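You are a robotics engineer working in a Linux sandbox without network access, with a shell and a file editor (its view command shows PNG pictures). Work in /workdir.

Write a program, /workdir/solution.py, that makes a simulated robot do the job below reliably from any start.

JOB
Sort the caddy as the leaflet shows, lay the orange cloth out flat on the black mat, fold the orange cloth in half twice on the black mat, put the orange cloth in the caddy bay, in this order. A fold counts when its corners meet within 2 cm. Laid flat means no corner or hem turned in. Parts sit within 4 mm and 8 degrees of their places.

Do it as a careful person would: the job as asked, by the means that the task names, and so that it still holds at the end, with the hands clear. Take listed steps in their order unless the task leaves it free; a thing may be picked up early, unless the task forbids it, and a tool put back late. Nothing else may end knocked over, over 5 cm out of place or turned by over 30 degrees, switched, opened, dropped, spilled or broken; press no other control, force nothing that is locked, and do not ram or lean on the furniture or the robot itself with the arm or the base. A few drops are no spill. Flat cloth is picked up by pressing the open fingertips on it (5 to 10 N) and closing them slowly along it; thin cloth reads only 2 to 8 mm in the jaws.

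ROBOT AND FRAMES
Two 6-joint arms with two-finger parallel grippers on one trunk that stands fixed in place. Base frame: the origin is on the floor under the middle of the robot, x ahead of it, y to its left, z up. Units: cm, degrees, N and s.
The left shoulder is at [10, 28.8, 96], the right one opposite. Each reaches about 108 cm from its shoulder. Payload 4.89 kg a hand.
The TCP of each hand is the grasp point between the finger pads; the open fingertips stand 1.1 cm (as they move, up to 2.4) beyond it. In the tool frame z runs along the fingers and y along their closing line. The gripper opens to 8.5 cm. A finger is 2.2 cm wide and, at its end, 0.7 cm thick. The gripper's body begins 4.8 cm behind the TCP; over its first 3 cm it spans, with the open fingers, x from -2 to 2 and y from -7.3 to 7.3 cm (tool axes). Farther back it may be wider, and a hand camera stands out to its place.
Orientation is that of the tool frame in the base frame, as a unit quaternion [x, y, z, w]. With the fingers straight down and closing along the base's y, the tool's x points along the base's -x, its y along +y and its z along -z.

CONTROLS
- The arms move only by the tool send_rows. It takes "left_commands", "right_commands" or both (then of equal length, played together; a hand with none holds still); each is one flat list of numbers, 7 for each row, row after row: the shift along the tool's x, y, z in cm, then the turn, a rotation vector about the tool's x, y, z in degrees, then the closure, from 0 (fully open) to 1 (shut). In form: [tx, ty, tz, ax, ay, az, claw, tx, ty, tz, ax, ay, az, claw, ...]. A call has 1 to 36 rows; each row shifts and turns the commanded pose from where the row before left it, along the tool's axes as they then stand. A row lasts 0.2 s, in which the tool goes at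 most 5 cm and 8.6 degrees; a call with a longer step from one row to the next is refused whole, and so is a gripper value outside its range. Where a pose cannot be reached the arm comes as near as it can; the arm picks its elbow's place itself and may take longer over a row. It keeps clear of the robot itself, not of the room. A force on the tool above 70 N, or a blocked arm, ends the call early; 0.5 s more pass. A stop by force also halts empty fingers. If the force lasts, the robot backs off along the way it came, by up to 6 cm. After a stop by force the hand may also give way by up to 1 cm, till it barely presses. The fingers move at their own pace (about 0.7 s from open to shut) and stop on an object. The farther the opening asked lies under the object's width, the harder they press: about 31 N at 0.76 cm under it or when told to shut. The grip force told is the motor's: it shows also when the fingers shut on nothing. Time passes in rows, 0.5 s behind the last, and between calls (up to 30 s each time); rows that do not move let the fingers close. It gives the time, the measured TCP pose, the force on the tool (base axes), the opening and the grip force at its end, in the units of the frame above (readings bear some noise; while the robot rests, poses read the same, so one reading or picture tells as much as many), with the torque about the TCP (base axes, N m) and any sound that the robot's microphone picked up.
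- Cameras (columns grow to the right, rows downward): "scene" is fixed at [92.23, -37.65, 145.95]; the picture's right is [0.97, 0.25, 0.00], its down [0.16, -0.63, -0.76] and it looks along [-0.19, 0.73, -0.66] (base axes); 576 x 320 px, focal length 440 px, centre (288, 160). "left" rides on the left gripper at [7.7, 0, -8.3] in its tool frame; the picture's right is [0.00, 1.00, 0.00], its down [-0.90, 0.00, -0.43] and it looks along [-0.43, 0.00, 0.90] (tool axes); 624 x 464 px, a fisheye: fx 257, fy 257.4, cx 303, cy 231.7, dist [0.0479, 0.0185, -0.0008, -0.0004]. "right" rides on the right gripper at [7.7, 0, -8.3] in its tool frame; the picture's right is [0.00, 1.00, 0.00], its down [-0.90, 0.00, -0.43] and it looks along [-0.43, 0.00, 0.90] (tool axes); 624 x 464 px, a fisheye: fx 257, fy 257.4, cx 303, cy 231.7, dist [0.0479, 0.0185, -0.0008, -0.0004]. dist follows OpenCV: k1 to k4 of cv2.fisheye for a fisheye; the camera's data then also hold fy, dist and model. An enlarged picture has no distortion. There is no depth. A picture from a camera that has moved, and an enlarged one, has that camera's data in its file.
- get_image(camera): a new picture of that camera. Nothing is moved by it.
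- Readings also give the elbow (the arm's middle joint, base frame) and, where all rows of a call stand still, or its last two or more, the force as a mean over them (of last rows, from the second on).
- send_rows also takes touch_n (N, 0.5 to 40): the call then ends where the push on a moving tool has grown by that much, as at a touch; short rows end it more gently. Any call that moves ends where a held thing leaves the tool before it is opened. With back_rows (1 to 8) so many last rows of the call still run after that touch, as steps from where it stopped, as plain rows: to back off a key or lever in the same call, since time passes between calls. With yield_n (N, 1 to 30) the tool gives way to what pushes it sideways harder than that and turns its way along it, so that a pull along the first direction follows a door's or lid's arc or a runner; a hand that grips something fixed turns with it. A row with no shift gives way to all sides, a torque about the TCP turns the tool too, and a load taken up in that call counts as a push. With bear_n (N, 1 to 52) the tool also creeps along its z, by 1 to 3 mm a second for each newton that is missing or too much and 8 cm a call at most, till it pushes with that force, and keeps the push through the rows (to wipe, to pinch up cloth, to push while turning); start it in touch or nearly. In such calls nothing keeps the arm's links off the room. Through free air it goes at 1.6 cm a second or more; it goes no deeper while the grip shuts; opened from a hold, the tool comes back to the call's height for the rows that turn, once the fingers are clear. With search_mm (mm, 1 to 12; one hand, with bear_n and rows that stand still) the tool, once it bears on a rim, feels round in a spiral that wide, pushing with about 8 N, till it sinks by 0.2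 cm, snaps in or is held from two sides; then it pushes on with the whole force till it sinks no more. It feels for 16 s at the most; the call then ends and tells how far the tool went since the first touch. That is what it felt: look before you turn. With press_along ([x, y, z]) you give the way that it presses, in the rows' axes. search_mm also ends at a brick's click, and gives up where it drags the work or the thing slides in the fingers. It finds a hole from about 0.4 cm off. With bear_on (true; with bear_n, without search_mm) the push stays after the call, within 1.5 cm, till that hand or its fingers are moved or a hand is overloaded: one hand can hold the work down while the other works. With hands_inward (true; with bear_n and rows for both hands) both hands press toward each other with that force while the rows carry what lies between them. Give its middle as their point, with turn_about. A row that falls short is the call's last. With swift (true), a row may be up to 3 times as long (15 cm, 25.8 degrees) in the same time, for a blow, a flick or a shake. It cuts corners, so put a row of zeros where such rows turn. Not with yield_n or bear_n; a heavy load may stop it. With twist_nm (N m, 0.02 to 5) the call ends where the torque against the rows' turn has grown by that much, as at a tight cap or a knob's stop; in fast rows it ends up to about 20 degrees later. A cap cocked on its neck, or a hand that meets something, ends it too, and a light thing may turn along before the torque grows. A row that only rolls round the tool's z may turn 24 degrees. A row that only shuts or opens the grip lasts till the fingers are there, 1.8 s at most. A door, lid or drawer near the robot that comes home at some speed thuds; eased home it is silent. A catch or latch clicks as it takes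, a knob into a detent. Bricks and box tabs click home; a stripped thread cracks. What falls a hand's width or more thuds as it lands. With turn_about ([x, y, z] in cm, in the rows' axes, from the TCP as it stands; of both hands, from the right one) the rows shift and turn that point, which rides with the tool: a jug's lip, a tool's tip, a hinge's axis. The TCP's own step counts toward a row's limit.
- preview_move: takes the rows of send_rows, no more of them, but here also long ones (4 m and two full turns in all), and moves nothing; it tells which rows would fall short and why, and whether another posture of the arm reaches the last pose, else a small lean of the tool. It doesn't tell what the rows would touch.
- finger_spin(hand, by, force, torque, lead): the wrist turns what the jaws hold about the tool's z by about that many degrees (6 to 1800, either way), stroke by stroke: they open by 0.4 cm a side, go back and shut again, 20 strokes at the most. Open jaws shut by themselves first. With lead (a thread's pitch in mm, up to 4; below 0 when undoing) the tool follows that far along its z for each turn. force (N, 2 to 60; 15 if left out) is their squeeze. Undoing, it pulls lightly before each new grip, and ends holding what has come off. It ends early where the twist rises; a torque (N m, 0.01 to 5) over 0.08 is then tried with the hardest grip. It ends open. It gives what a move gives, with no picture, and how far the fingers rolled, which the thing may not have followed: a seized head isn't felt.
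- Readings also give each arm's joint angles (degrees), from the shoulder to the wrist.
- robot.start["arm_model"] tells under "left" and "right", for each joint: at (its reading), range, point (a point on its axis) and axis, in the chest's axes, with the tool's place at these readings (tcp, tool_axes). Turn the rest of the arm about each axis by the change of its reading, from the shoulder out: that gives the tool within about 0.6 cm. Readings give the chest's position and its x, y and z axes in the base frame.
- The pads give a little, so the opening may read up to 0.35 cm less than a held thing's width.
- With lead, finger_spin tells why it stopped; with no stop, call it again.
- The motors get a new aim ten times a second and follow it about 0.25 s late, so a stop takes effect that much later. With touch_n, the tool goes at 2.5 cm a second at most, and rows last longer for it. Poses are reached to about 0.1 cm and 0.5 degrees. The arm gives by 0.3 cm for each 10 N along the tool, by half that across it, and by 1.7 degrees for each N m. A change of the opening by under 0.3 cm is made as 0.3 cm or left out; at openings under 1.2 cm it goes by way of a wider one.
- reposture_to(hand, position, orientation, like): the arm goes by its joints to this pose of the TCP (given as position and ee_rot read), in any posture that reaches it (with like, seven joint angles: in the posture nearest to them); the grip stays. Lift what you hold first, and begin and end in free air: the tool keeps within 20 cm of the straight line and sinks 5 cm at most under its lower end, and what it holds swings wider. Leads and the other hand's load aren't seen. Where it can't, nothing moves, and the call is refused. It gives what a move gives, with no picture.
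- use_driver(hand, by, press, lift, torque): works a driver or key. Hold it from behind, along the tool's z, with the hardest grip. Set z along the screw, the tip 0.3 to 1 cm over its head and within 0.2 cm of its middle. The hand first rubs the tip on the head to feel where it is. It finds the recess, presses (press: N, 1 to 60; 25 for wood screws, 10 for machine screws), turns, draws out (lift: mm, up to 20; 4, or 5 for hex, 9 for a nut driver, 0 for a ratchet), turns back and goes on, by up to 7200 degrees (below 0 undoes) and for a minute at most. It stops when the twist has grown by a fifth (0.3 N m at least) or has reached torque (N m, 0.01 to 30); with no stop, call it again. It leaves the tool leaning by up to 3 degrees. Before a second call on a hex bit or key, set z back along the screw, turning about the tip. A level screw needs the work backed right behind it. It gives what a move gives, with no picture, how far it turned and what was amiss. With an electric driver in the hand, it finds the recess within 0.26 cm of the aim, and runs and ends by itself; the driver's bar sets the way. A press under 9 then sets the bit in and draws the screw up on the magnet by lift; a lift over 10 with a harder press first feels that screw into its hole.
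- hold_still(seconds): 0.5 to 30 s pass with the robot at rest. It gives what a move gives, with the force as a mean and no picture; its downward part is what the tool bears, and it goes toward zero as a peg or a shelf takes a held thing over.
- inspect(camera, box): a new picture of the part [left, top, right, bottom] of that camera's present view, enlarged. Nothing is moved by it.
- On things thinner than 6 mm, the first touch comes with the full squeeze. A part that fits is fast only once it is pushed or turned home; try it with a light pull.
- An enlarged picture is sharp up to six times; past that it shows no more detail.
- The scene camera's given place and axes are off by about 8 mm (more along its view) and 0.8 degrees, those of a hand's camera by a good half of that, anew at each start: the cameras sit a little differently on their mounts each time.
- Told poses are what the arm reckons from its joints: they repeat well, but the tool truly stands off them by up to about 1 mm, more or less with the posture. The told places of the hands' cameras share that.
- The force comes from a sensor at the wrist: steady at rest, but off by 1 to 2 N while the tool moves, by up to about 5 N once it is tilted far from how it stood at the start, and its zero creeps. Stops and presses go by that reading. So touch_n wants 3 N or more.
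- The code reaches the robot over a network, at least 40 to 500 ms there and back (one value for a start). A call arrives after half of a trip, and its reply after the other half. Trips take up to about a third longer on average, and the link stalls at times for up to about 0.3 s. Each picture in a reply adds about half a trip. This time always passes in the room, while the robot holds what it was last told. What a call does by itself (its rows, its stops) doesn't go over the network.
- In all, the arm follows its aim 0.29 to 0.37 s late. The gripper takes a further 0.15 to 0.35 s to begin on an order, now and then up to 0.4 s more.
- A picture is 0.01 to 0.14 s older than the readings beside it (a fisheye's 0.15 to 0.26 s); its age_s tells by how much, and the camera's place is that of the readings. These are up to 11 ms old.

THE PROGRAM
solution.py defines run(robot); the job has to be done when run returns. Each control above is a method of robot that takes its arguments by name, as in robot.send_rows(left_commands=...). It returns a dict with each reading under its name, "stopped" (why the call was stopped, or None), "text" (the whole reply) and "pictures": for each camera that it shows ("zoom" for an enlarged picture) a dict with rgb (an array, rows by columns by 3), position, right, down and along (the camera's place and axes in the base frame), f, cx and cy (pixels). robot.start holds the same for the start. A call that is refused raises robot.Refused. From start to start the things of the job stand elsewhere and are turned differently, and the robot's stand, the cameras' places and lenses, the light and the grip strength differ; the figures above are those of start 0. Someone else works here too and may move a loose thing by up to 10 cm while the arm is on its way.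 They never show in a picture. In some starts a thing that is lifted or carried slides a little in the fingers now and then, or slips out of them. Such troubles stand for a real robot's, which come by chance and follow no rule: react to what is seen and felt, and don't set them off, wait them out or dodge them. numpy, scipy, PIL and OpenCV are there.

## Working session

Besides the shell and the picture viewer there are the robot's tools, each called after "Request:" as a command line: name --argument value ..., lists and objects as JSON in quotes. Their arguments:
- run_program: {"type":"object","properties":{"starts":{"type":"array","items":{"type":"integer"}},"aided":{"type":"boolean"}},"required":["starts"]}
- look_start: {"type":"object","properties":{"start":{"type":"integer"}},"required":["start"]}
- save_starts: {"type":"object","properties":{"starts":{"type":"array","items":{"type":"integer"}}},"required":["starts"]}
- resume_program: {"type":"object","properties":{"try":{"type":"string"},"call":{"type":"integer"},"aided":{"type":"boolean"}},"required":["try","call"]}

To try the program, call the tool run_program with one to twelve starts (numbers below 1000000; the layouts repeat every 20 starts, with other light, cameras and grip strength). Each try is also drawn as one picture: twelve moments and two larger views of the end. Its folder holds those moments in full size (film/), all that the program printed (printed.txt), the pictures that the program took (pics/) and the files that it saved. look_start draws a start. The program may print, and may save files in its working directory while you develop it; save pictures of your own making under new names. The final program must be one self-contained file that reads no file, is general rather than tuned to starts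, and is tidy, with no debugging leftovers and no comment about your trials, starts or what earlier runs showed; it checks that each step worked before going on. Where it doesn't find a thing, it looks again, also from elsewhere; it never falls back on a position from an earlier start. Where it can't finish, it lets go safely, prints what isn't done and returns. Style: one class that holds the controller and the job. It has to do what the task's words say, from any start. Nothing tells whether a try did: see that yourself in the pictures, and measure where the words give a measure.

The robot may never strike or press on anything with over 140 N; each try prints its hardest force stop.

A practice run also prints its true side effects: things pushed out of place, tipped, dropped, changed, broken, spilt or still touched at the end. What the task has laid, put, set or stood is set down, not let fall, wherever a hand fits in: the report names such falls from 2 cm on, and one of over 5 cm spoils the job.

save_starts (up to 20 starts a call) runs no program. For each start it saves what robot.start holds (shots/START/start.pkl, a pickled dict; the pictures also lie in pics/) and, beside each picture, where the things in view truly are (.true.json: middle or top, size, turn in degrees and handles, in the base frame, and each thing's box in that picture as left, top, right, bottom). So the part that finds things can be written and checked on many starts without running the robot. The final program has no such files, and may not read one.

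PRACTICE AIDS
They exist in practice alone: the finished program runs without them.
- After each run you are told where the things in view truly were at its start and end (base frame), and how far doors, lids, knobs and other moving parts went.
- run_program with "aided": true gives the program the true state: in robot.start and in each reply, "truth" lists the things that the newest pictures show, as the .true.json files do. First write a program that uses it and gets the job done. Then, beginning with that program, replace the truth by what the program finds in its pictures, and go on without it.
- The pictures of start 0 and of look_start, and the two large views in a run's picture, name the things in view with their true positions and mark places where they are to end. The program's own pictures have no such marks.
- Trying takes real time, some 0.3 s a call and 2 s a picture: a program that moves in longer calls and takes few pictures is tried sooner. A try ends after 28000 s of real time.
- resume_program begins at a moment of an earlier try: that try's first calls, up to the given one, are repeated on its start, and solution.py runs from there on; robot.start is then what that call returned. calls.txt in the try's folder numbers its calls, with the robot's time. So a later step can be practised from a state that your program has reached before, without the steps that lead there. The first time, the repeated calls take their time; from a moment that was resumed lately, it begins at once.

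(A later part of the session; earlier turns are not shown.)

```bash
cd /workdir && ls && ls src && wc -l src/* && cat src/00_head.py src/60_cloth.py
```

```text
__pycache__
dev
mk.sh
pics
runs
shots
solution.py
src
start0
v
00_head.py
10_geom.py
20_clothsee.py
30_ctrl.py
40_survey.py
50_sort.py
60_cloth.py
dbg.py
   57 src/00_head.py
  237 src/10_geom.py
   94 src/20_clothsee.py
  184 src/30_ctrl.py
   51 src/40_survey.py
  230 src/50_sort.py
  298 src/60_cloth.py
   48 src/dbg.py
 1199 total
"""Sorts the care-kit caddy, then lays out, folds and stows the orange cloth.

Once the black mat is found, all places are in the mat's frame: the origin in the middle
of its top, x to the right along the table's edge, y away from the robot, z up. Lengths
are in cm and angles in degrees.
"""
import itertools
from collections import namedtuple
from functools import partial

import cv2
import numpy as np
from scipy import ndimage, optimize
from scipy.spatial.transform import Rotation

X, Y, Z = np.eye(3)
HANDS = ('left', 'right')
FULL_OPENING = 8.53

MAT_SIZE = (33.0, 35.0)
BAY_SIZE = (18.8, 18.8)
BAY_FLOOR = 0.5
CADDY_TOP = 2.4
BLOCK_LENGTH = 12.0
HOLE_DEPTH = 2.0
HOLE_PLAY = 0.2
CADDY_WALL = 0.7
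TABLE_TOP = -0.2
CLOTH_SIDE = 27.7

# A corner of the cloth is pressed this far inside its tip, and the cloth trails this far behind.
PRESS_INSET = 1.8
TRAIL = 24.0
# Where the pressed spots go: a long sweep onto the mat, the far ends of the room for smoothing,
# and their places when the cloth lies square on the mat with its near hem in the right arm's reach.
SWEEP = np.array([[14, 11, 0], [-2, 11, 0], [-11, 7, 0], [-14, -2, 0], [-12.6, -13.6, 0]])
STATIONS = np.array([[-15.3, -16.3, 0], [14, -16.3, 0], [14, 17, 0], [-15.3, 17, 0]])
SQUARE = np.array([[-12.6, -13.8, 0], [12.6, -13.8, 0], [12.6, 11.4, 0], [-12.6, 11.4, 0]])

View = namedtuple('View', 'rgb origin axes focal centre dist')
Cloth = namedtuple('Cloth', 'edge middle area corners')
Box = namedtuple('Box', 'middle along width length bulge')
Corner = namedtuple('Corner', 'place inward flaw')
# size: (diameter,) or (length, width); rim: the height at which that outline shows from above;
# lid: from above it shows only a dull lid, and the colour given is the lid's.
Part = namedtuple('Part', 'name size height rim hue saturation brightness lid', defaults=[False])

# In the leaflet's order. The leaflet gives each part the hole of its own shape.
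PARTS = (
    Part('yellow bottle', (2.7,), 7.8, 5.5, (36, 62), (0.68, 1.0), 70),
    Part('blue bottle', (3.2,), 8.8, 6.3, (205, 240), (0.42, 1.0), 50),
    Part('white bottle', (1.9,), 5.8, 3.8, (0, 360), (0.0, 0.24), 125),
    Part('green bottle', (2.3,), 6.8, 4.5, (95, 150), (0.42, 1.0), 45),
    Part('red pot', (3.8,), 3.6, 3.5, (0, 360), (0.0, 0.26), 20, lid=True),
    Part('pink eraser', (3.0, 1.5), 4.0, 3.8, (320, 358), (0.2, 0.55), 110),
    Part('purple eraser', (3.6, 1.8), 4.0, 3.8, (255, 300), (0.35, 1.0), 55),
)

    # ------------------------------------------------------------ handling cloth

    def see_cloth(self):
        """The cloth as it looks from straight above."""
        def on_caddy(places):
            return self.off_caddy(places) < 1

        guesses = [self.cloth_place, level(self.bay) + 18 * Y, 0 * Z, -25 * X, level(self.bay), 50 * X + 10 * Y]
        for point in (guess for guess in guesses if guess is not None):
            for _ in range(3):
                view = self.look_down(point, 42, 25, pitch=-8)
                cloth = read_cloth(view, self.foot_at(point)[2] * Z + point + 0.15 * Z, on_caddy)
                if cloth is None:
                    break
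                self.cloth_place = level(cloth.middle)
                if np.abs(level(cloth.edge) - point).max() < 22:
                    truth(self, ['cloth'])
                    log('     cloth area', cloth.area / CLOTH_SIDE ** 2, cloth.middle, 'corners', *['%s:%.1f' % (c.place[:2].round(1).tolist(), c.flaw) for c in cloth.corners], 't', self.state['time_s'], 'wall', int(_tm.time()) % 10000)
                    return cloth
                point = self.cloth_place
        raise RuntimeError('the orange cloth was not found')

    def reach_over(self, hand, tip, yaw, opening=0.0):
        """The most upright pose, swung along yaw, that has the fingertips at tip."""
        for pitch in range(0, 41, 4) if hand == 'right' else (0, 10, -10, 20, -20):
            axes = attitude(yaw, pitch)
            position = tcp_over(tip, axes, opening)
            if self.joints(hand, position, axes) is not None:
                return position, axes
        raise RuntimeError('the cloth is out of reach')

    def set_on(self, spots, opening):
        """Sets the fingertips on the spots {hand: (place, yaw)}."""
        for hand, (place, yaw) in sorted(spots.items()):
            self.travel(*self.reach_over(hand, self.foot_at(place) + 1.8 * Z, yaw, opening), opening, hand, height=10)
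        for hand in spots:
            self.touch_down(3, hand)

    def pinch(self, spots, width=4.4):
        """Pinches the cloth up at the spots; True if each hand then holds some."""
        for force in (7, 9):
            self.set_on(spots, width)
            self.grip(*[width] * 4, hands=spots, bear_n=force)
            self.grip(*np.arange(width - 0.7, 1.5, -0.7), 0, 0, hands=spots, bear_n=force)
            self.grip(0, hands=spots)
            self.shift(0.8 * Z, spots, step=0.4)
            self.grip(0, hands=spots)
            log('  pinch', *[(h, self.pose(h)[0].round(1).tolist(), self.opening(h)) for h in spots])
            spots = {hand: spot for hand, spot in spots.items() if self.opening(hand) < 0.12}
            if not spots:
                return True
        return False

    def carry(self, ways, step=2.0):
        """Takes the shut fingertips through the ways {hand: [(tip, yaw)]}."""
        return self.move_hands({hand: [self.reach_over(hand, *stop) for stop in way] for hand, way in ways.items()},
                               step=step)

    def let_go(self, hands, opening):
        self.grip(opening, hands=hands)
        self.shift(5 * Z, hands, step=1.5)
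        if 'right' in hands:
            self.park()

    def slide(self, spot, yaw, way, opening=0.0, force=4):
        """Presses on a spot of the cloth and slides it through the way [(place, turn)]."""
        half_turn = way[-1][1] / 2
        self.set_on({'left': (spot, wrap(yaw + half_turn - 90, 180) + 90 - half_turn)}, opening)
        self.grip(*[opening] * 3, bear_n=force)
        position, axes = self.pose()
        self.move(*((position + level(place - spot), spin(turn) @ axes) for place, turn in way),
                  step=1.3, turn=5, bear_n=force)
        self.shift(5 * Z, step=1.5)

    # ------------------------------------------------------------ laying the cloth out

    def drag(self, corner, places):
        """Draws the cloth by a corner through the places; what trails behind is pulled smooth."""
        spot = press_spot(corner)
        tail, turn, way = spot + TRAIL * corner.inward, 0.0, []
        for start, end in zip([spot, *places], places):
            for point in np.linspace(start, end, 12):
                tail = point + TRAIL * unit(tail - point)
            turn += wrap(heading(tail - end) - heading(corner.inward) - turn)
            way.append((end, turn))
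        self.slide(spot, heading(corner.inward), way)
        self.cloth_place = end + (CLOTH_SIDE / np.sqrt(2) - PRESS_INSET) * unit(tail - end)

    def shake_out(self, cloth, bearing):
        """Lifts the cloth by a bit of its edge till it hangs free, and lays it trailing on the mat."""
        index = (cloth.edge @ spin(bearing) @ X).argmax() + 14
        ahead, point, behind = cloth.edge.take(index + np.array([8, 0, -8]), 0, mode='wrap')
        inward = np.cross(Z, unit(ahead - behind))
        tip, yaw = level(point + inward), wrap(heading(inward) - 90, 180) + 90
        if self.pinch({'left': (tip, yaw)}):
            self.carry({'left': [(tip + 15 * Z, yaw), (tip / 2 + 36 * Z, yaw), (10 * X + 4 * Y + 36 * Z, 45)]})
            self.carry({'left': [(np.array(stop), 45) for stop in ((10, 6, 30), (-4, 2, 17), (-22, -8, 1))]})
            self.cloth_place = -9 * X - 3 * Y
        self.let_go(['left'], 3.5)

    def smooth(self, cloth, pulls):
        """Pulls the corner that promises most; pulls counts those made toward each station."""
        def merit(corner, station):
            stroke = STATIONS[station] - press_spot(corner)
            outward = -stroke @ corner.inward
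            facing = -corner.inward @ unit(STATIONS[station] - STATIONS.mean(0))
            if facing < 0.5 or outward < max(2, 0.3 * span(stroke)):
                return -np.inf
            return min(outward, 12) - 2.5 * corner.flaw - 4 * pulls[station]

        options = [option for option in itertools.product(cloth.corners, range(4)) if merit(*option) > -np.inf]
        if not options:
            return False
        corner, station = max(options, key=lambda option: merit(*option))
        log('pull', station, corner.place, merit(corner, station))
        self.drag(corner, STATIONS[[station]])
        pulls[station] += 1
        return True

    def lay_flat(self, cloth):
        """Works on the cloth till it lies flat and square on the mat; returns it and its corners."""
        pulls, best, stalled = np.zeros(4), 0, 0
        for attempt in range(VAR.get("tries", 12)):
            square = find_square(cloth)
            stalled = 0 if square or cloth.area > 1.03 * best else stalled + 1
            best = max(best, cloth.area)
            leading = [corner for corner in cloth.corners if corner.inward @ unit(cloth.middle) > 0.3]
            if square:
                strokes = [place - press_spot(corner) for corner, place in zip(square, SQUARE)]
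                log('square', span(np.array(strokes)), outside(cloth.edge, 0, 0, MAT_SIZE).max())
                if span(strokes).max() < 2.6 and outside(cloth.edge, 0, 0, MAT_SIZE).max() < -0.2:
                    return cloth, square
                index = np.argmax([span(stroke) - stroke @ corner.inward for corner, stroke in zip(square, strokes)])
                log('centre', index)
                self.drag(square[index], SQUARE[[index]])
            elif cloth.middle[0] > MAT_SIZE[0] / 2 and self.off_caddy(cloth.edge).min() > 0 and leading and stalled < 3:
                corner = min(leading, key=lambda corner: corner.flaw + span(corner.place) / 10)
                log('sweep', corner.place)
                self.drag(corner, SWEEP[SWEEP[:, 0] < corner.place[0] - 3])
            elif self.off_caddy(cloth.middle) < 0 or stalled > 5 or not self.smooth(cloth, pulls):
                log('shake out')
                self.shake_out(cloth, 225 + 100 * attempt)
                best = 0
            cloth = self.see_cloth()
        raise RuntimeError('the cloth would not lie flat')

    # ------------------------------------------------------------ folding

    def fold_once(self, cloth, square):
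        """Lifts the cloth along its middle, so that its halves hang together, and lays it over."""
        spots = {}
        for hand, (a, b) in (('right', square[:2]), ('left', square[2:])):
            middle, inward = (a.place + b.place) / 2, np.cross(Z, unit(b.place - a.place))
            nearest = cloth.edge[span(cloth.edge - middle).argmin()]
            spots[hand] = (level(middle + ((nearest - middle) @ inward + 1.6) * inward) - 0.3 * X,
                           wrap(heading(inward) - 90, 180) + 90)
        if self.pinch(spots):
            across = np.cross(unit(spots['left'][0] - spots['right'][0]), Z)
            for stops in (((0, 15), (-7, 17), (-15, 14.5)), ((-11, 11.5), (1, 10.2), (5.5, 6.5), (9, 3), (11, 0.6))):
                self.carry({hand: [(place + side * across + height * Z, yaw) for side, height in stops]
                            for hand, (place, yaw) in spots.items()}, step=1.7)
                log('  fold 1', self.opening('right'), self.opening('left'))
        self.let_go(HANDS, 3)

    def edge_pose(self, tip, pitch, opening=0.0, yaw=0.0):
        """The pose that points away from the robot, pitched down, with the lower fingertip at tip."""
        axes = attitude(yaw, 0, 90 - pitch)
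        return tip + axes[:, 1] * opening / 2 - axes[:, 2] * finger_length(opening), axes, opening

    def overhang(self, box, by):
        """Turns the folded cloth square and slides it till its back end overhangs the table.

        Returns the cloth as it then lies, or None if that did not work.
        """
        inset = min(box.length / 2 + 1, 11)
        spot = box.middle + (inset - box.length / 2) * box.along
        goal = np.array([np.clip(spot[0], -6, 6), self.table_edge - by + inset, 0])
        turn = wrap(90 - heading(box.along))
        self.slide(spot, -turn, [(spot, turn / 2), (spot, turn), (goal, turn)], 7, force=5)
        self.cloth_place = goal + (box.length / 2 - inset) * Y
        cloth = self.see_cloth()
        moved = fit_box(cloth)
        out = self.table_edge - (moved.middle + (moved.length / 2 - box.length) * moved.along)[1]
        log('overhang', out, *moved)
        return cloth if abs(out - by) < 1 and abs(moved.length - box.length) < 1.5 and moved.along[1] > 0.98 else None

    def take_overhang(self, x):
        """Scoops up the end that stands out over the table's edge and grips all its layers.

        Returns where the fingertips then are, or None if they are empty.
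        """
        edge = np.array([x, self.table_edge, 0])
        self.travel(*self.edge_pose(edge - 4 * Y + 16 * Z, 90, 5))
        self.move(self.edge_pose(edge - 7 * Y + 9 * Z, 18, 5),
                  *(self.edge_pose(edge - out * Y - 3.8 * Z, 18, 5) for out in (5.25, 0.25)))
        tip = edge - 0.55 * Y
        self.move(self.edge_pose(tip, 18, 5), step=1)
        self.move(*(self.edge_pose(tip, 18, opening) for opening in (4, 3, 2, 0)))
        self.grip(0)
        log('  edge grip', self.opening(), self.state['left_contact_force'])
        if self.opening() > 0.12:
            return tip
        self.release_edge(tip, 18, 3)
        return None

    def release_edge(self, tip, pitch, opening, yaw=0.0):
        """Opens the fingers and draws them back off the cloth's end."""
        position, axes, _ = self.edge_pose(tip, pitch, opening, yaw)
        if pitch > 90:
            position = self.pose()[0] + 0.3 * Z
        self.move((position, axes, opening))
        self.grip(opening)
        position = position - 5 * axes[:, 2]
        self.move((position, axes), (position + 10 * Z, axes), step=1.5)

    def fold_again(self, strip):
        """Folds the near end of the strip over onto its far end."""
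        box = fit_box(strip)
        ends = np.array([[(box_corner(strip, box, side, end) - box.middle) @ box.along for end in (-1, 1)]
                         for side in (-1, 1)])
        length, skew = ends[0, 1] - ends[0, 0], ends[1].sum() - ends[0].sum()
        log('strip', *box, ends)
        strip = self.overhang(box, 2.2)
        if strip is None:
            return
        box = fit_box(strip)
        near = level(box_corner(strip, box, -1, 1)) - length * box.along
        tip = self.take_overhang(near[0] + 5.5)
        if tip is None:
            return
        stroke = (length - 2 * (tip - near) @ box.along + np.clip(skew / 3, -0.5, 0.5)) * box.along
        arc = ((0.08, 4.1, 35), (0.25, 8.1, 60), (0.5, 9.6, 85), (0.75, 7.1, 110), (0.92, 3.9, 125), (1, 1.7, 135))
        self.move(*(self.edge_pose(tip + share * stroke + height * Z, pitch) for share, height, pitch in arc),
                  step=1.5)
        log('  fold 2', self.opening())
        self.release_edge(tip + stroke, 135, 2)
        self.cloth_place, self.open_end = box.middle + length / 4 * box.along, box.along

    def stow(self, packet):
        """Lifts the folded cloth by its open end, so that no layer can shift, and lays it into the bay."""
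        self.view_caddy()
        box = fit_box(packet)
        length = box.length
        packet = self.overhang(box._replace(along=-np.sign(box.along @ self.open_end) * box.along), 3.0)
        self.open_end = -Y
        if packet is None:
            return
        box = fit_box(packet)
        aside = VAR['aside']
        tip = self.take_overhang(box.middle[0] + aside)
        if tip is None:
            return
        hanging = (box.middle - tip) @ box.along + box.length / 2
        yaw = wrap(self.bay_yaw, 90)
        along = spin(yaw) @ Y
        far = level(self.bay) + BAY_FLOOR * Z + spin(yaw) @ [aside, length / 2 + 0.2, 0]
        height = hanging + CADDY_TOP + 2
        lift = ((0, 3.8, 30), (3.5, 9.8, 55), (9.5, height - 0.7, 80), (12, height, 90))
        self.move(*(self.edge_pose(tip + ahead * Y + up * Z, pitch) for ahead, up, pitch in lift), step=1.5)
        self.move(self.edge_pose(level(far) + height * Z, 90, yaw=yaw), step=1.5)
        log('  over bay', self.opening(), hanging, VAR)
        self.look(self.bay, 16, 'scene')
        arc = ((90, 0.8, 90), (75, 0.1, 85), (55, 0, 72), (35, 0, 60), (18, 0, 50), (6, 0, VAR['pitch']))
        for slope, slack, pitch in arc:
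            tip = far + (hanging + slack) * (np.sin(np.radians(slope)) * Z - np.cos(np.radians(slope)) * along)
            self.move(self.edge_pose(tip, pitch, yaw=yaw), step=1.2)
        self.look(self.bay, 16, 'scene')
        self.release_edge(tip, pitch, 3, yaw)
        self.cloth_place = level(self.bay)

    # ------------------------------------------------------------ the job

    def sort_caddy(self):
        for part in PARTS:
            self.sort_part(part)
            truth(self)

    def fold_and_stow(self):
        """Takes the cloth from the state that it is seen in to the next, till it lies in the bay."""
        folds = 0
        for _ in range(16):
            cloth = self.see_cloth()
            log('state', folds, *fit_box(cloth))
            if folds == 2 and is_folded(cloth, CLOTH_SIDE / 2):
                self.undone = self.undone[-1:]
                if self.off_bay(cloth.edge).max() < 0:
                    return
                if self.off_caddy(cloth.edge).min() > 0:
                    self.stow(cloth)
                    continue
            if folds and is_folded(cloth, CLOTH_SIDE):
                self.fold_again(cloth)
                folds = 2
            else:
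                self.fold_once(*self.lay_flat(cloth))
                folds = 1
        raise RuntimeError('the cloth could not be folded and stowed')
```

```bash
cd /workdir && cat src/30_ctrl.py src/dbg.py; cat mk.sh; for f in /tmp/run1.py /tmp/run2.py /tmp/run3.py /tmp/run5.py /tmp/mkv.py; do echo "=== $f"; cat $f; done
```

```text
class Job:
    """The robot's controller and the job that it does."""

    def __init__(self, robot):
        self.robot = robot
        self.state = robot.start
        self.arms = robot.start['arm_model']
        self.origin, self.axes = np.zeros(3), np.eye(3)
        self.asked = {hand: self.opening(hand) for hand in HANDS}
        self.mount_error = np.zeros(6)
        self.gains = np.ones(3)
        self.scene_picture = robot.start['pictures']['scene']
        position, axes = self.pose()
        eye = self.to_view(robot.start['pictures']['left'])
        self.eye = eye._replace(origin=(eye.origin - position) @ axes, axes=axes.T @ eye.axes)
        self.table_edge = None
        self.bay = None
        self.bay_yaw = None
        self.rough_holes = {}
        self.holes = {}
        self.places = {}
        self.cloth_place = None
        self.open_end = Y
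        self.undone = ['sort the caddy', 'lay the cloth flat', 'fold the cloth twice', 'put the cloth in the bay']

    # ------------------------------------------------------------ readings

    def local(self, point):
        return (np.asarray(point, float) - self.origin) @ self.axes

    def pose(self, hand='left'):
        axes = Rotation.from_quat(self.state[hand + '_ee_rot']).as_matrix()
        return self.local(self.state[hand + '_position']), self.axes.T @ axes

    def opening(self, hand='left'):
        return self.state[hand + '_opening']

    def joints(self, hand, position, axes):
        """Joint angles that reach a pose with the elbow still bent, or None."""
        arm = self.arms[hand]
        used = np.linalg.norm(arm['axis'], axis=1) > 0.5
        rest, limits, points, pivots = (np.array(arm[key])[used] for key in ('at', 'range', 'point', 'axis'))
        chest = np.array(self.state['chest axes']) @ self.axes
        position, axes = chest @ (position - self.local(self.state['chest position'])), chest @ axes
        angles = rest.copy()
        for _ in range(40):
            turns = Rotation.from_rotvec(unit(pivots) * (angles - rest)[:, None], degrees=True).as_matrix()
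            turn, shift, lines = np.eye(3), np.zeros(3), []
            for step, point, pivot in zip(turns, points, pivots):
                lines.append((turn @ point + shift, turn @ pivot))
                turn, shift = turn @ step, shift + turn @ (point - step @ point)
            tcp = turn @ arm['tcp'] + shift
            twist = Rotation.from_matrix(axes @ np.array(arm['tool_axes']) @ turn.T).as_rotvec()
            miss = np.r_[position - tcp, 20 * twist]
            if np.linalg.norm(miss) < 0.05:
                angles[-1] = wrap(angles[-1])
                free = np.minimum(angles - limits[:, 0], limits[:, 1] - angles)
                return angles if free.min() > 5 and free[2] > 14 else None
            anchors, ways = np.moveaxis(lines, 1, 0)
            jacobian = np.vstack([np.cross(ways, tcp - anchors).T, 20 * ways.T])
            change = np.degrees(jacobian.T @ np.linalg.solve(jacobian @ jacobian.T + np.eye(6), miss))
            angles += change * min(1, 20 / np.abs(change).max())
        return None

    # ------------------------------------------------------------ motion

    def send(self, rows, **options):
        """Plays rows {hand: [(shift, turn, opening)]}; False if they were stopped."""
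        for first in range(0, max(map(len, rows.values())), 36):
            commands = {
                hand + '_commands': [
                    float(number) for shift, turn, opening in listed[first:first + 36]
                    for number in (*shift, *turn, np.clip(1 - opening / FULL_OPENING, 0, 1))]
                for hand, listed in rows.items()}
            self.state = self.robot.send_rows(**commands, **options)
            if self.state['stopped']:
                return False
        return True

    def move_hands(self, ways, step=4.0, turn=7.5, **options):
        """Takes hands together through ways {hand: [(position, axes[, opening])]} of one length."""
        poses = {hand: self.pose(hand) for hand in ways}
        rows = {hand: [] for hand in ways}
        for goals in zip(*ways.values()):
            legs = [(goal[0] - poses[hand][0],
                     Rotation.from_matrix(poses[hand][1].T @ goal[1]).as_rotvec(degrees=True))
                    for hand, goal in zip(ways, goals)]
            count = 1 + int(max(max(np.linalg.norm(shift) / step, np.linalg.norm(twist) / turn)
                                for shift, twist in legs))
            for hand, goal, (shift, twist) in zip(ways, goals, legs):
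                if len(goal) > 2:
                    self.asked[hand] = goal[2]
                axes = poses[hand][1]
                for _ in range(count):
                    rows[hand].append((shift @ axes / count, twist / count, self.asked[hand]))
                    axes = axes @ Rotation.from_rotvec(twist / count, degrees=True).as_matrix()
                poses[hand] = goal[:2]
        return self.send(rows, **options)

    def move(self, *way, hand='left', **options):
        return self.move_hands({hand: way}, **options)

    def shift(self, by, hands=('left',), **options):
        return self.move_hands({hand: [(self.pose(hand)[0] + by, self.pose(hand)[1])] for hand in hands},
                               **options)

    def grip(self, *openings, hands=('left',), **options):
        """Steps the fingers through the openings while the arms stand still."""
        self.asked.update(dict.fromkeys(hands, openings[-1]))
        return self.send({hand: [(0 * Z, 0 * Z, opening) for opening in openings] for hand in hands},
                         **options)

    def touch_down(self, depth, hand='left', force=3.0):
        """Lowers a hand by depth at most; True if it met something."""
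        return not self.shift(-depth * Z, [hand], step=0.3, touch_n=force)

    def is_at(self, position, hand='left', within=0.8):
        return np.linalg.norm(self.pose(hand)[0] - position) < within

    def travel(self, position, axes, opening=None, hand='left', height=13.0):
        """Goes to a pose by way of a safe height, rolling the wrist the way round that is free."""
        here, held = self.pose(hand)
        angles = self.joints(hand, position, axes)
        if angles is None:
            raise RuntimeError('a place is out of reach')
        upward = Z - Y / 4 * (hand == 'right')
        start, end = (point + max(0, height - point[2]) * upward for point in (here, position))
        opening = self.asked[hand] if opening is None else opening
        way = [(start, held)] if start[2] > here[2] + 0.5 else []
        roll = angles[-1] - self.state[hand + '_joint angles'][-1]
        if abs(roll) > 120:
            sense = np.dot(self.arms[hand]['axis'][-1], self.arms[hand]['tool_axes'][2])
            way.append(((start + end) / 2, held @ spin(sense * roll / 2), opening))
        self.move(*way, (end, axes, opening), (position, axes), hand=hand)
        if not self.is_at(position, hand):
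            self.move((position, axes, opening), hand=hand, step=2)
        if not self.is_at(position, hand):
            log(position, self.pose(hand)[0], self.state['text'])
            raise RuntimeError('an arm did not reach its place')

    def park(self):
        """Takes the right hand back beside the trunk, clear of the left arm."""
        axes = self.axes.T @ attitude(20)
        self.travel(self.local([48, -22, 100]), axes, hand='right', height=self.local([0, 0, 90])[2])

    # ------------------------------------------------------------ cameras

    def to_view(self, picture, error=np.zeros(6)):
        axes = Rotation.from_matrix(np.column_stack([picture[key] for key in ('right', 'down', 'along')]))
        view = View(picture['rgb'], self.local(picture['position']), self.axes.T @ axes.as_matrix(),
                    np.array([picture['f'], picture.get('fy', picture['f'])]),
                    np.array([picture['cx'], picture['cy']]),
                    picture['dist'] if picture.get('model') == 'fisheye' else None)
        return remount(view, error)

    def look(self, point, radius, camera='left'):
        """An enlarged view of the level square round point."""
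        if camera == 'left':
            position, axes = self.pose()
            whole = self.eye._replace(origin=position + axes @ self.eye.origin, axes=axes @ self.eye.axes)
        else:
            whole = self.to_view(self.scene_picture)
        pixels = project(whole, point + outline((2 * radius, 2 * radius))[0])
        limit = np.array(whole.rgb.shape[1::-1])
        low = np.clip(pixels.min(0), 0, limit - 40)
        high = np.clip(pixels.max(0), low + 40, limit)
        picture = self.robot.inspect(camera=camera, box=[int(v) for v in (*low, *high)])['pictures']['zoom']
        if camera != 'left':
            return self.to_view(picture)
        view = self.to_view(picture, self.mount_error)
        return view._replace(rgb=np.clip(view.rgb * self.gains, 0, 255).astype(np.uint8))

    def look_down(self, point, height, radius, yaw=180.0, pitch=-26):
        """Puts the left camera at a height straight over point and looks at it."""
        for pitch, back in ((pitch, 0), (-18, 0), (-26, 0), (-33, 0), (-33, 3), (-33, 6), (-33, 10)):
            axes = attitude(yaw, pitch)
            position = level(point) + height * Z - axes @ remount(self.eye, self.mount_error).origin - back * X
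            if self.joints('left', position, axes) is not None:
                break
        self.travel(position, axes, FULL_OPENING)
        self.grip(FULL_OPENING)
        return self.look(point, radius)


import pickle as _pk, time as _tm, traceback as _tb
_LOG = open('log.txt', 'w')
def log(*a):
    _LOG.write(' '.join(str(np.round(x, 2).tolist()) if isinstance(x, (np.ndarray, np.floating, float)) else str(x) for x in a) + '\n'); _LOG.flush()


class _Spy:
    def __init__(s, r):
        s._r = r; s.start = r.start; s.n = 0; s.calls = 0; s.truth = None; s.job = None
    def __getattr__(s, name):
        f = getattr(s._r, name)
        def call(**k):
            r = f(**k); s.calls += 1
            if name in ('inspect', 'get_image'):
                s.truth = r.get('truth'); s.n += 1
                p = r['pictures']['zoom' if name == 'inspect' else k['camera']]
                j = s.job
                _pk.dump(dict(pic=p, truth=s.truth, cam=k['camera'], frame=(j.origin, j.axes), err=j.mount_error, gains=j.gains,
                              state={a: b for a, b in j.state.items() if a not in ('pictures', 'arm_model')}), open('p%03d.pkl' % s.n, 'wb'))
                log('  #%d pic p%03d' % (s.calls, s.n), k['camera'])
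            elif r.get('stopped') and 'as much as was asked' not in r['stopped']:
                log('  #%d STOP' % s.calls, r['stopped'][:70])
            return r
        return call


def truth(j, names=None):
    T = j.robot.truth
    for t in (T.get('things', []) if isinstance(T, dict) else T or []):
        if 'tilt' in t and (names is None or t['name'].split()[0] in names):
            log('     true', t['name'].split()[0], j.local(t['centre']), t['yaw'], t['tilt'])
        if t['name'] == 'orange cloth' and names and 'cloth' in names:
            log('     true cloth', j.local(t['own_corners']).round(1), t['lies_open'], round(t['top_z'] - 74.2, 1))


VAR = {}


def restore(robot, d, p):
    spy = _Spy(robot); spy.start = _pk.load(open('/workdir/shots/%d/start.pkl' % (int(d.split('start')[1]) % 20), 'rb'))
    j = Job(spy); spy.job = j; D = _pk.load(open('/workdir/runs/%s/%s.pkl' % (d, p), 'rb'))
    j.origin, j.axes = D['frame']; j.mount_error = D['err']; j.gains = D['gains']
    j.state = robot.start if 'left_position' in robot.start else D['state']
    j.asked = {hand: j.opening(hand) for hand in HANDS}
    j.table_edge = -20.0; j.bay = np.array([28, -6, 2.4]); j.bay_yaw = 0.0
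    return j
cat /workdir/src/[0-9]*.py /workdir/src/dbg.py $1 > /workdir/solution.py; python3 -m py_compile /workdir/solution.py; date
=== /tmp/run1.py


def run(robot):
    spy = _Spy(robot); j = Job(spy); spy.job = j
    try:
        j.survey(); log('frame', j.origin, heading(j.axes[:, 0]), 'edge', j.table_edge, j.mount_error, j.gains, 't', j.state['time_s'])
        j.sort_caddy()
        j.fold_and_stow()
        log('DONE')
    except Exception:
        log(_tb.format_exc()[-400:])
=== /tmp/run2.py


def run(robot):
    n = %s.get(round(robot.start['left_position'][0], 1), 0)
    VAR.update(aside=(0, 2.5)[n %% 2], pitch=(45, 35)[n // 2 %% 2])
    spy = _Spy(robot); j = Job(spy); spy.job = j
    try:
        j.survey(); log('frame', j.origin, heading(j.axes[:, 0]), 'edge', j.table_edge, j.mount_error, j.gains, 't', j.state['time_s'])
        j.sort_caddy()
        j.fold_and_stow()
        log('DONE')
    except Exception:
        log(_tb.format_exc()[-400:])
=== /tmp/run3.py


def snap(j, tag):
    p = j.pose()[0]
    log('snap', tag, j.opening('right'), j.opening('left'), p, j.state['left_contact_force'])
    j.look(np.array([p[0], -1, p[2] / 2]), 17, 'scene')
    j.robot.inspect(camera='left', box=[150, 200, 460, 463])


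def fold_once(self, cloth, square):
    spots = {}
    for hand, (a, b) in (('right', square[:2]), ('left', square[2:])):
        middle, inward = (a.place + b.place) / 2, np.cross(Z, unit(b.place - a.place))
        nearest = cloth.edge[span(cloth.edge - middle).argmin()]
        spots[hand] = (level(middle + ((nearest - middle) @ inward + 1.6) * inward) - 0.3 * X,
                       wrap(heading(inward) - 90, 180) + 90)
    if self.pinch(spots):
        snap(self, 'pinched')
        across = np.cross(unit(spots['left'][0] - spots['right'][0]), Z)
        for stops in (((0, 15), (-7, 17), (-15, 14.5)), ((-11, 11.5), (1, 10.2), (5.5, 6.5), (9, 3), (11, 0.6))):
            self.carry({hand: [(place + side * across + height * Z, yaw) for side, height in stops]
                        for hand, (place, yaw) in spots.items()}, step=1.7)
            log('  fold 1', self.opening('right'), self.opening('left'))
            snap(self, 'carried')
    self.grip(3, hands=HANDS)
    snap(self, 'opened')
    self.shift(5 * Z, HANDS, step=1.5)
    snap(self, 'lifted')
    self.park()


def run(robot):
    n = %s.get(round(robot.start['left_position'][0], 1), 0)
    spy = _Spy(robot); j = Job(spy); spy.job = j
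    try:
        j.survey(); j.find_bay()
        fold_once(j, *j.lay_flat(j.see_cloth()))
        log('state', 1, *fit_box(j.see_cloth()))
        log('DONE')
    except Exception:
        log(_tb.format_exc()[-400:])
=== /tmp/run5.py


def slide(self, spot, yaw, way, opening=0.0, force=4):
    half_turn = way[-1][1] / 2
    self.set_on({'left': (spot, wrap(yaw + half_turn - 90, 180) + 90 - half_turn)}, opening)
    self.grip(*[opening] * 3, bear_n=force)
    position, axes = self.pose()
    last = spot, 0
    for place, turn in way:
        for s in (0.5, 1):
            self.move((position + level(last[0] + s * (place - last[0]) - spot), spin(last[1] + s * (turn - last[1])) @ axes), step=1.3, turn=5, bear_n=force)
            self.look(np.array([8, 10, 0]), 26, 'scene'); truth(self, ['cloth'])
        last = place, turn
    self.shift(5 * Z, step=1.5)


def run(robot):
    try:
        j = restore(robot, '032_start2', 'p011'); Job.slide = slide
        c = j.see_cloth()
        corner = min([k for k in c.corners if k.inward @ unit(c.middle) > 0.3], key=lambda corner: corner.flaw + span(corner.place) / 10)
        j.drag(corner, SWEEP)
        j.see_cloth()
    except Exception:
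        log(_tb.format_exc()[-600:])
=== /tmp/mkv.py
import pickle,sys,glob
m={round(pickle.load(open('/workdir/shots/%d/start.pkl'%i,'rb'))['left_position'][0],1):i for i in range(20)}
assert len(m)>=18, m
open('/tmp/run.py','w').write(open(sys.argv[1]).read()%(m,))
print(len(m))
```

```bash
cd /workdir && cat src/10_geom.py src/20_clothsee.py
```

```text
# ---------------------------------------------------------------- geometry

def unit(vector):
    return vector / np.linalg.norm(vector, axis=-1, keepdims=True)


def level(vector):
    """The vector without its upward part."""
    return np.asarray(vector, float) * [1, 1, 0]


def span(vector):
    """Length of the vector as seen from above."""
    return np.linalg.norm(np.asarray(vector)[..., :2], axis=-1)


def heading(vector):
    return np.degrees(np.arctan2(vector[1], vector[0]))


def wrap(angle, period=360):
    return (angle + period / 2) % period - period / 2


def spin(angle):
    """Turn about the upright."""
    return Rotation.from_euler('z', angle, degrees=True).as_matrix()


def attitude(yaw, pitch=0.0, roll=0.0):
    """Tool axes: fingers down and closing across yaw, swung along it by pitch, across by roll."""
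    swing = Rotation.from_euler('ZYX', [yaw, -pitch, roll], degrees=True).as_matrix()
    return swing @ np.diag([-1.0, 1.0, -1.0])


def finger_length(opening):
    """How far the fingertips stand beyond the TCP."""
    return np.sqrt(5.75 ** 2 - (3.7 - (FULL_OPENING - opening) / 2) ** 2) - 3.3


def tcp_over(tip, axes, opening=0.0):
    """The TCP that puts the fingertips' middle over tip and their lowest edge at its height."""
    rise = 1.1 * abs(axes[2, 0]) + (opening / 2 + 0.7) * abs(axes[2, 1])
    return tip - axes[:, 2] * finger_length(opening) + rise * Z


def outside(points, middle, yaw, size):
    """How far points lie outside a circle or rectangle, as seen from above."""
    offset = (points - middle) @ spin(yaw)
    if len(size) == 1:
        return span(offset) - size[0] / 2
    return (np.abs(offset[..., :2]) - np.array(size) / 2).max(-1)


def hand_shape(opening):
    """Points on the fingers, the gripper's body and the camera, in the tool's frame."""
    fingers = [(x, side * (opening / 2 + share * (0.8 + 0.46 * back)), finger_length(opening) - back)
               for back in np.linspace(0, 5.1, 9) for x in (-1.2, 0, 1.2)
               for share in (0, 0.5, 1) for side in (-1, 1)]
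    body = itertools.product((-2, 0, 2), np.linspace(-1, 1, 11) * (4.5 + opening / 3), (-4.8, -7.8))
    camera = itertools.product((4, 7, 10), (-2.5, 0, 2.5), (-6, -10))
    return np.array([*fingers, *body, *camera])


def outline(size, count=96):
    """Points and normals round a circle (diameter,) or a rectangle (length, width)."""
    if len(size) == 1:
        angles = np.linspace(0, 2 * np.pi, count, endpoint=False)
        normals = np.c_[np.cos(angles), np.sin(angles), 0 * angles]
        return normals * size[0] / 2, normals
    half = np.r_[size, 0] / 2
    normals = np.repeat([X, Y, -X, -Y], count // 4, axis=0)
    along = np.tile(np.linspace(-0.92, 0.92, count // 4), 4)[:, None]
    return (normals + np.cross(Z, normals) * along) * half, normals


# ---------------------------------------------------------------- pictures

def bend(view, angle):
    """Distance from the picture's centre, in focal lengths, of a ray this far off the axis."""
    if view.dist is None:
        return np.tan(np.minimum(angle, 1.5))
    return angle * np.polyval([*view.dist[::-1], 1], angle ** 2)


def project(view, points):
    local = (points - view.origin) @ view.axes
    radius = span(local) + 1e-9
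    scale = bend(view, np.arctan2(radius, local[..., 2])) / radius
    return local[..., :2] * scale[..., None] * view.focal + view.centre


def rays(view, pixels):
    offset = (np.asarray(pixels, float) - view.centre) / view.focal
    radius = span(offset) + 1e-9
    table = np.linspace(0, 1.45, 2000)
    angle = np.interp(radius, bend(view, table), table)
    across = offset * (np.sin(angle) / radius)[..., None]
    return np.concatenate([across, np.cos(angle)[..., None]], -1) @ view.axes.T


def on_plane(view, pixels, height):
    """Where the pixels' rays meet a level plane."""
    way = rays(view, pixels)
    return view.origin + way * ((height - view.origin[2]) / way[..., 2])[..., None]


def plan(view, centre, reach, scale):
    """The view redrawn on the level plane through centre, and the place of each pixel."""
    steps = np.arange(-round(reach * scale), round(reach * scale) + 1) / scale
    xs, ys = np.meshgrid(steps, steps)
    places = centre + np.dstack([xs, ys, 0 * xs])
    pixels = project(view, places).astype(np.float32)
    shrink = view.focal[0] / np.linalg.norm(centre - view.origin) / scale
    rgb = cv2.GaussianBlur(view.rgb, (0, 0), shrink / 2) if shrink > 1.3 else view.rgb
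    return cv2.remap(rgb, pixels[..., 0], pixels[..., 1], cv2.INTER_LINEAR), places


def edge_field(rgb, floor):
    """Edges as complex numbers: twice the normal's angle, and a strength that saturates."""
    logs = cv2.GaussianBlur(np.log(rgb + np.float32(15)), (0, 0), 1.0)
    slope = cv2.Sobel(logs, -1, 1, 0) / 8 + 1j * cv2.Sobel(logs, -1, 0, 1) / 8
    field = (slope ** 2).mean(2)
    strength = np.sqrt(np.abs(field)) + 1e-9
    return field / strength / (strength + floor) * ndimage.minimum_filter(rgb.any(2), 7)


def match_outline(view, centre, size, reach, scale, yaws=(0.0,), allowed=None, floor=0.02):
    """Best fit of a level outline within reach of centre: its middle, yaw and score (0 to 1).

    allowed(rgb, places) may tell where the middle can lie.
    """
    rim = np.linalg.norm(size) / 2 + 4 / scale
    rgb, places = plan(view, centre, reach + rim, scale)
    field = edge_field(rgb, floor)
    free = span(places - centre) <= reach
    if allowed is not None:
        free &= allowed(rgb, places)
    points, normals = outline(size)
    mid = int(rim * scale)

    def turned(yaw):
        turn = spin(yaw).T
        return (points @ turn)[:, 1::-1] * scale, (normals @ turn @ [1, -1j, 0]) ** 2 / len(points)

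    best = (-np.inf, 0, 0, 0)
    for yaw in yaws:
        cells, weights = turned(yaw)
        kernel = np.zeros((2 * mid + 1,) * 2, complex)
        np.add.at(kernel, tuple(np.round(cells + mid).astype(int).T), weights)
        score = cv2.filter2D(field.real, -1, kernel.real) - cv2.filter2D(field.imag, -1, kernel.imag)
        score = np.where(free, score, -1)
        best = max(best, (score.max(), *np.unravel_index(score.argmax(), score.shape), yaw))
    if best[0] <= 0:
        return centre, 0.0, 0.0

    def misfit(guess):
        cells, weights = turned(guess[2])
        return -(ndimage.map_coordinates(field, (cells + guess[:2]).T, order=1) @ weights).real

    start = np.array(best[1:], float)
    fit = optimize.minimize(misfit, start, method='Nelder-Mead', options={
        'initial_simplex': np.vstack([start, start + np.eye(3)]), 'xatol': 0.03, 'fatol': 1e-3})
    row, column, yaw = fit.x
    return places[0, 0] + np.array([column, row, 0]) / scale, yaw * (len(size) > 1), -fit.fun


def remount(view, error):
    """The view with its camera shifted by error[:3] and turned by error[3:], in its own axes."""
    turn = Rotation.from_rotvec(error[3:], degrees=True).as_matrix()
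    return view._replace(origin=view.origin + view.axes @ error[:3], axes=view.axes @ turn)


def has_colour(rgb, part):
    hue, saturation, brightness = cv2.split(cv2.cvtColor(cv2.blur(rgb, (3, 3)).astype(np.float32), cv2.COLOR_RGB2HSV))
    return (((hue - part.hue[0]) % 360 <= part.hue[1] - part.hue[0]) & (brightness >= part.brightness)
            & (saturation >= part.saturation[0]) & (saturation <= part.saturation[1]))


def may_stand(part, rgb, places):
    """Where in a plan the colours allow a part's middle to be."""
    across = part.size[-1] / span(places[0, 1] - places[0, 0])
    if part.lid:
        return ndimage.uniform_filter(has_colour(rgb, part), round(0.65 * across), float) > 0.8
    return cv2.distanceTransform(np.uint8(~has_colour(rgb, part)), cv2.DIST_L2, 5) < across / 2


def largest_patch(mask):
    labels, count = ndimage.label(mask)
    return labels == 1 + np.bincount(labels.ravel(), minlength=2)[1:].argmax()


def is_black(rgb, places):
    """Where a plan at one pixel a cm is black far and wide."""
    dark = (rgb.max(2) < 110) & (np.ptp(rgb, axis=2) < 25) & rgb.any(2)
    return ndimage.uniform_filter(dark.astype(float), 20) > 0.85


def trace_edge(view, points, normals, reach):
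    """The sharpest step from dark to light along each normal: its place, and whether it is clear."""
    offsets = np.arange(-reach, reach, 0.03)
    pixels = project(view, points[:, None] + normals[:, None] * offsets[:, None]).astype(np.float32)
    red = cv2.remap(view.rgb[..., 0].astype(np.float32), pixels[..., 0], pixels[..., 1], cv2.INTER_LINEAR)
    rise = ndimage.gaussian_filter1d(red, 3, axis=1, order=1)
    peak = (rise / ndimage.uniform_filter1d(red + 10, 15, axis=1)).argmax(1)
    near = np.abs(np.arange(len(offsets)) - peak[:, None]) < 8
    rise *= near
    weights = np.maximum(rise - 0.5 * rise.max(1, keepdims=True), 0) + 1e-9
    found = points + normals * (weights @ offsets / weights.sum(1))[:, None]
    return found, (rise.max(1) > 3) & ((red + ~near).min(1) > 0)


def fit_mat(views):
    """Fits the mat's edges in all views: the camera's error on its mount, the mat's middle and yaw."""
    normals = outline(MAT_SIZE)[1]
    guess = np.r_[np.zeros(10), MAT_SIZE]

    def misfit(guess, traces):
        gaps = []
        for view, (pixels, clear) in zip(views, traces):
            points = (on_plane(remount(view, guess[:6]), pixels, guess[8]) - guess[6:9]) @ spin(guess[9])
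            gaps.append(((points - outline(guess[10:])[0]) * normals).sum(1)[clear])
        return np.concatenate([*gaps, 0.02 * guess[:6]])

    for reach, tolerance in ((1.7, 0.4), (1.0, 0.1), (0.6, 0.03)):
        traces = []
        for view in views:
            moved, turn = remount(view, guess[:6]), spin(guess[9]).T
            found, clear = trace_edge(moved, outline(guess[10:])[0] @ turn + guess[6:9], normals @ turn, reach)
            traces.append((project(moved, found), clear))
        fit = optimize.least_squares(misfit, guess, loss='cauchy', f_scale=tolerance, args=(traces,))
        guess = fit.x
    if len(fit.fun) < 150 or np.median(np.abs(fit.fun)) > 0.08:
        raise RuntimeError('the edges of the black mat were not seen clearly')
    return guess[:6], guess[6:9], guess[9]


# ---------------------------------------------------------------- reading the cloth

def cloth_mask(rgb, on_mat, on_caddy):
    """The orange patch. Its sheen and shade count too, the more freely the less wood is about."""
    red, green, blue = cv2.split(cv2.blur(rgb, (3, 3)) + np.float32(4))
    vivid = (red > 2.5 * blue) & (red > 1.15 * green) & (green > 1.5 * blue) & (red > 90)
    core = largest_patch(ndimage.binary_opening(vivid, iterations=3))
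    light = red / np.median(red[core]) if core.any() else 0 * red
    tint = np.where(on_mat, 1.1, np.where(light > 0.97, 1.21, 1.32))
    pale = (red > 1.5 * blue) & (red > tint * green) & (light > 0.55) & ~on_caddy
    mask = ndimage.binary_opening(vivid & (light > 0.75) | pale)
    mask = ndimage.binary_propagation(core & mask, mask=mask)
    closed = cv2.morphologyEx(mask.astype(np.uint8), cv2.MORPH_CLOSE, np.ones((5, 5), np.uint8))
    return ndimage.binary_fill_holes(closed)


def fit_line(points):
    """A point on the line through the points, its direction from first to last, and their scatter."""
    middle = points.mean(0)
    _, spread, ways = np.linalg.svd(points - middle, full_matrices=False)
    return middle, ways[0] * np.sign(ways[0] @ (points[-1] - points[0])), spread[1] / np.sqrt(len(points))


def read_cloth(view, centre, on_caddy):
    """The cloth's edge (anticlockwise, a point every 2 mm) and the corners on it, or None."""
    scale = 8
    rgb, places = plan(view, centre, 32, scale)
    mask = cloth_mask(rgb, outside(places, 0, 0, MAT_SIZE) < -0.3, on_caddy(places))
    if mask.sum() < 60 * scale ** 2:
        return None
    cells = max(cv2.findContours(mask.astype(np.uint8), cv2.RETR_EXTERNAL, cv2.CHAIN_APPROX_NONE)[0], key=len)
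    cells = cells[::int(np.sign(cv2.contourArea(cells, oriented=True))), 0]
    ring = ndimage.gaussian_filter1d(places[cells[:, 1], cells[:, 0]], 1.2, axis=0, mode='wrap')
    walked = np.cumsum(span(ring - np.roll(ring, 1, 0)))
    edge = np.column_stack([np.interp(np.arange(0, walked[-1], 0.2), walked, line, period=walked[-1])
                            for line in ring.T])

    shade = np.log(rgb[..., 1:].sum(2) + 10.0)
    creases = np.abs(ndimage.gaussian_laplace(shade, 0.22 * scale)) * scale ** 2
    inner = ndimage.binary_erosion(mask, iterations=round(0.7 * scale))
    ahead, behind = np.roll(edge, -8, 0) - edge, edge - np.roll(edge, 8, 0)
    turning = wrap(heading(ahead.T) - heading(behind.T))
    corners = []
    for index in np.flatnonzero((turning > 42) & (turning == ndimage.maximum_filter1d(turning, 15, mode='wrap'))):
        (a, into, first), (b, out, second) = (fit_line(edge.take(index + steps, 0, mode='wrap'))
                                              for steps in (np.arange(-17, -2), np.arange(3, 18)))
        angle = 180 - wrap(heading(out) - heading(into))
        if not 35 < angle < 140:
            continue
        place, inward = a + into * np.cross(b - a, out)[2] / np.cross(into, out)[2], unit(out - into)
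        zone = inner & (span(places - place - 3.2 * inward) < 3.2)
        rough = np.sqrt(np.mean(creases[zone] ** 2)) if zone.any() else 2.0
        blunt = span(place - edge[index])
        flaw = rough + 4 * (first + second) + max(0, abs(angle - 88) - 12) / 30 + max(0, blunt - 0.35)
        corners.append(Corner(place if blunt < 0.7 else edge[index], inward, flaw))
    return Cloth(edge, places[mask].mean(0), mask.sum() / scale ** 2, corners)


def find_square(cloth):
    """The corners, anticlockwise from the near left one, if the cloth lies flat; else None."""
    corners = sorted((corner for corner in cloth.corners if corner.flaw < 1.1),
                     key=lambda corner: heading(corner.place - cloth.middle))
    if len(corners) != 4 or cloth.area < 0.96 * CLOTH_SIDE ** 2:
        return None
    places = np.array([corner.place for corner in corners])
    return corners if span(places - np.roll(places, 1, 0)).min() > CLOTH_SIDE - 1.0 else None


def press_spot(corner):
    return level(corner.place + PRESS_INSET * corner.inward)


def fit_box(cloth):
    """The rectangle that a folded cloth fills, and how far its edge strays out of or into it."""
    yaw = wrap(cv2.minAreaRect(cloth.edge[:, :2].astype(np.float32))[2], 90)
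    offsets = ((cloth.edge - cloth.middle) @ spin(yaw))[:, :2]
    half = np.abs(offsets).max(0)
    sides = np.array([[np.median(offsets[(sign * offsets[:, k] > 0) & (np.abs(offsets[:, 1 - k]) < 0.7 * half[1 - k]), k])
                       for k in (0, 1)] for sign in (-1, 1)])
    middle, size = level(cloth.middle) + spin(yaw) @ np.r_[sides.mean(0), 0], sides[1] - sides[0]
    return Box(middle, spin(yaw) @ Y, *size, np.abs(outside(cloth.edge, middle, yaw, size)).max())


def is_folded(cloth, length):
    """Whether the cloth is a neat rectangle, half a side wide and of this length."""
    box = fit_box(cloth)
    return abs(box.width - CLOTH_SIDE / 2) < 1.1 and abs(box.length - length) < 1.2 and box.bulge < 2.0


def box_corner(cloth, box, side, end):
    """The point of the cloth's edge that reaches farthest into one corner of its box."""
    return cloth.edge[(cloth.edge @ (side * np.cross(box.along, Z) + end * box.along)).argmax()]
```

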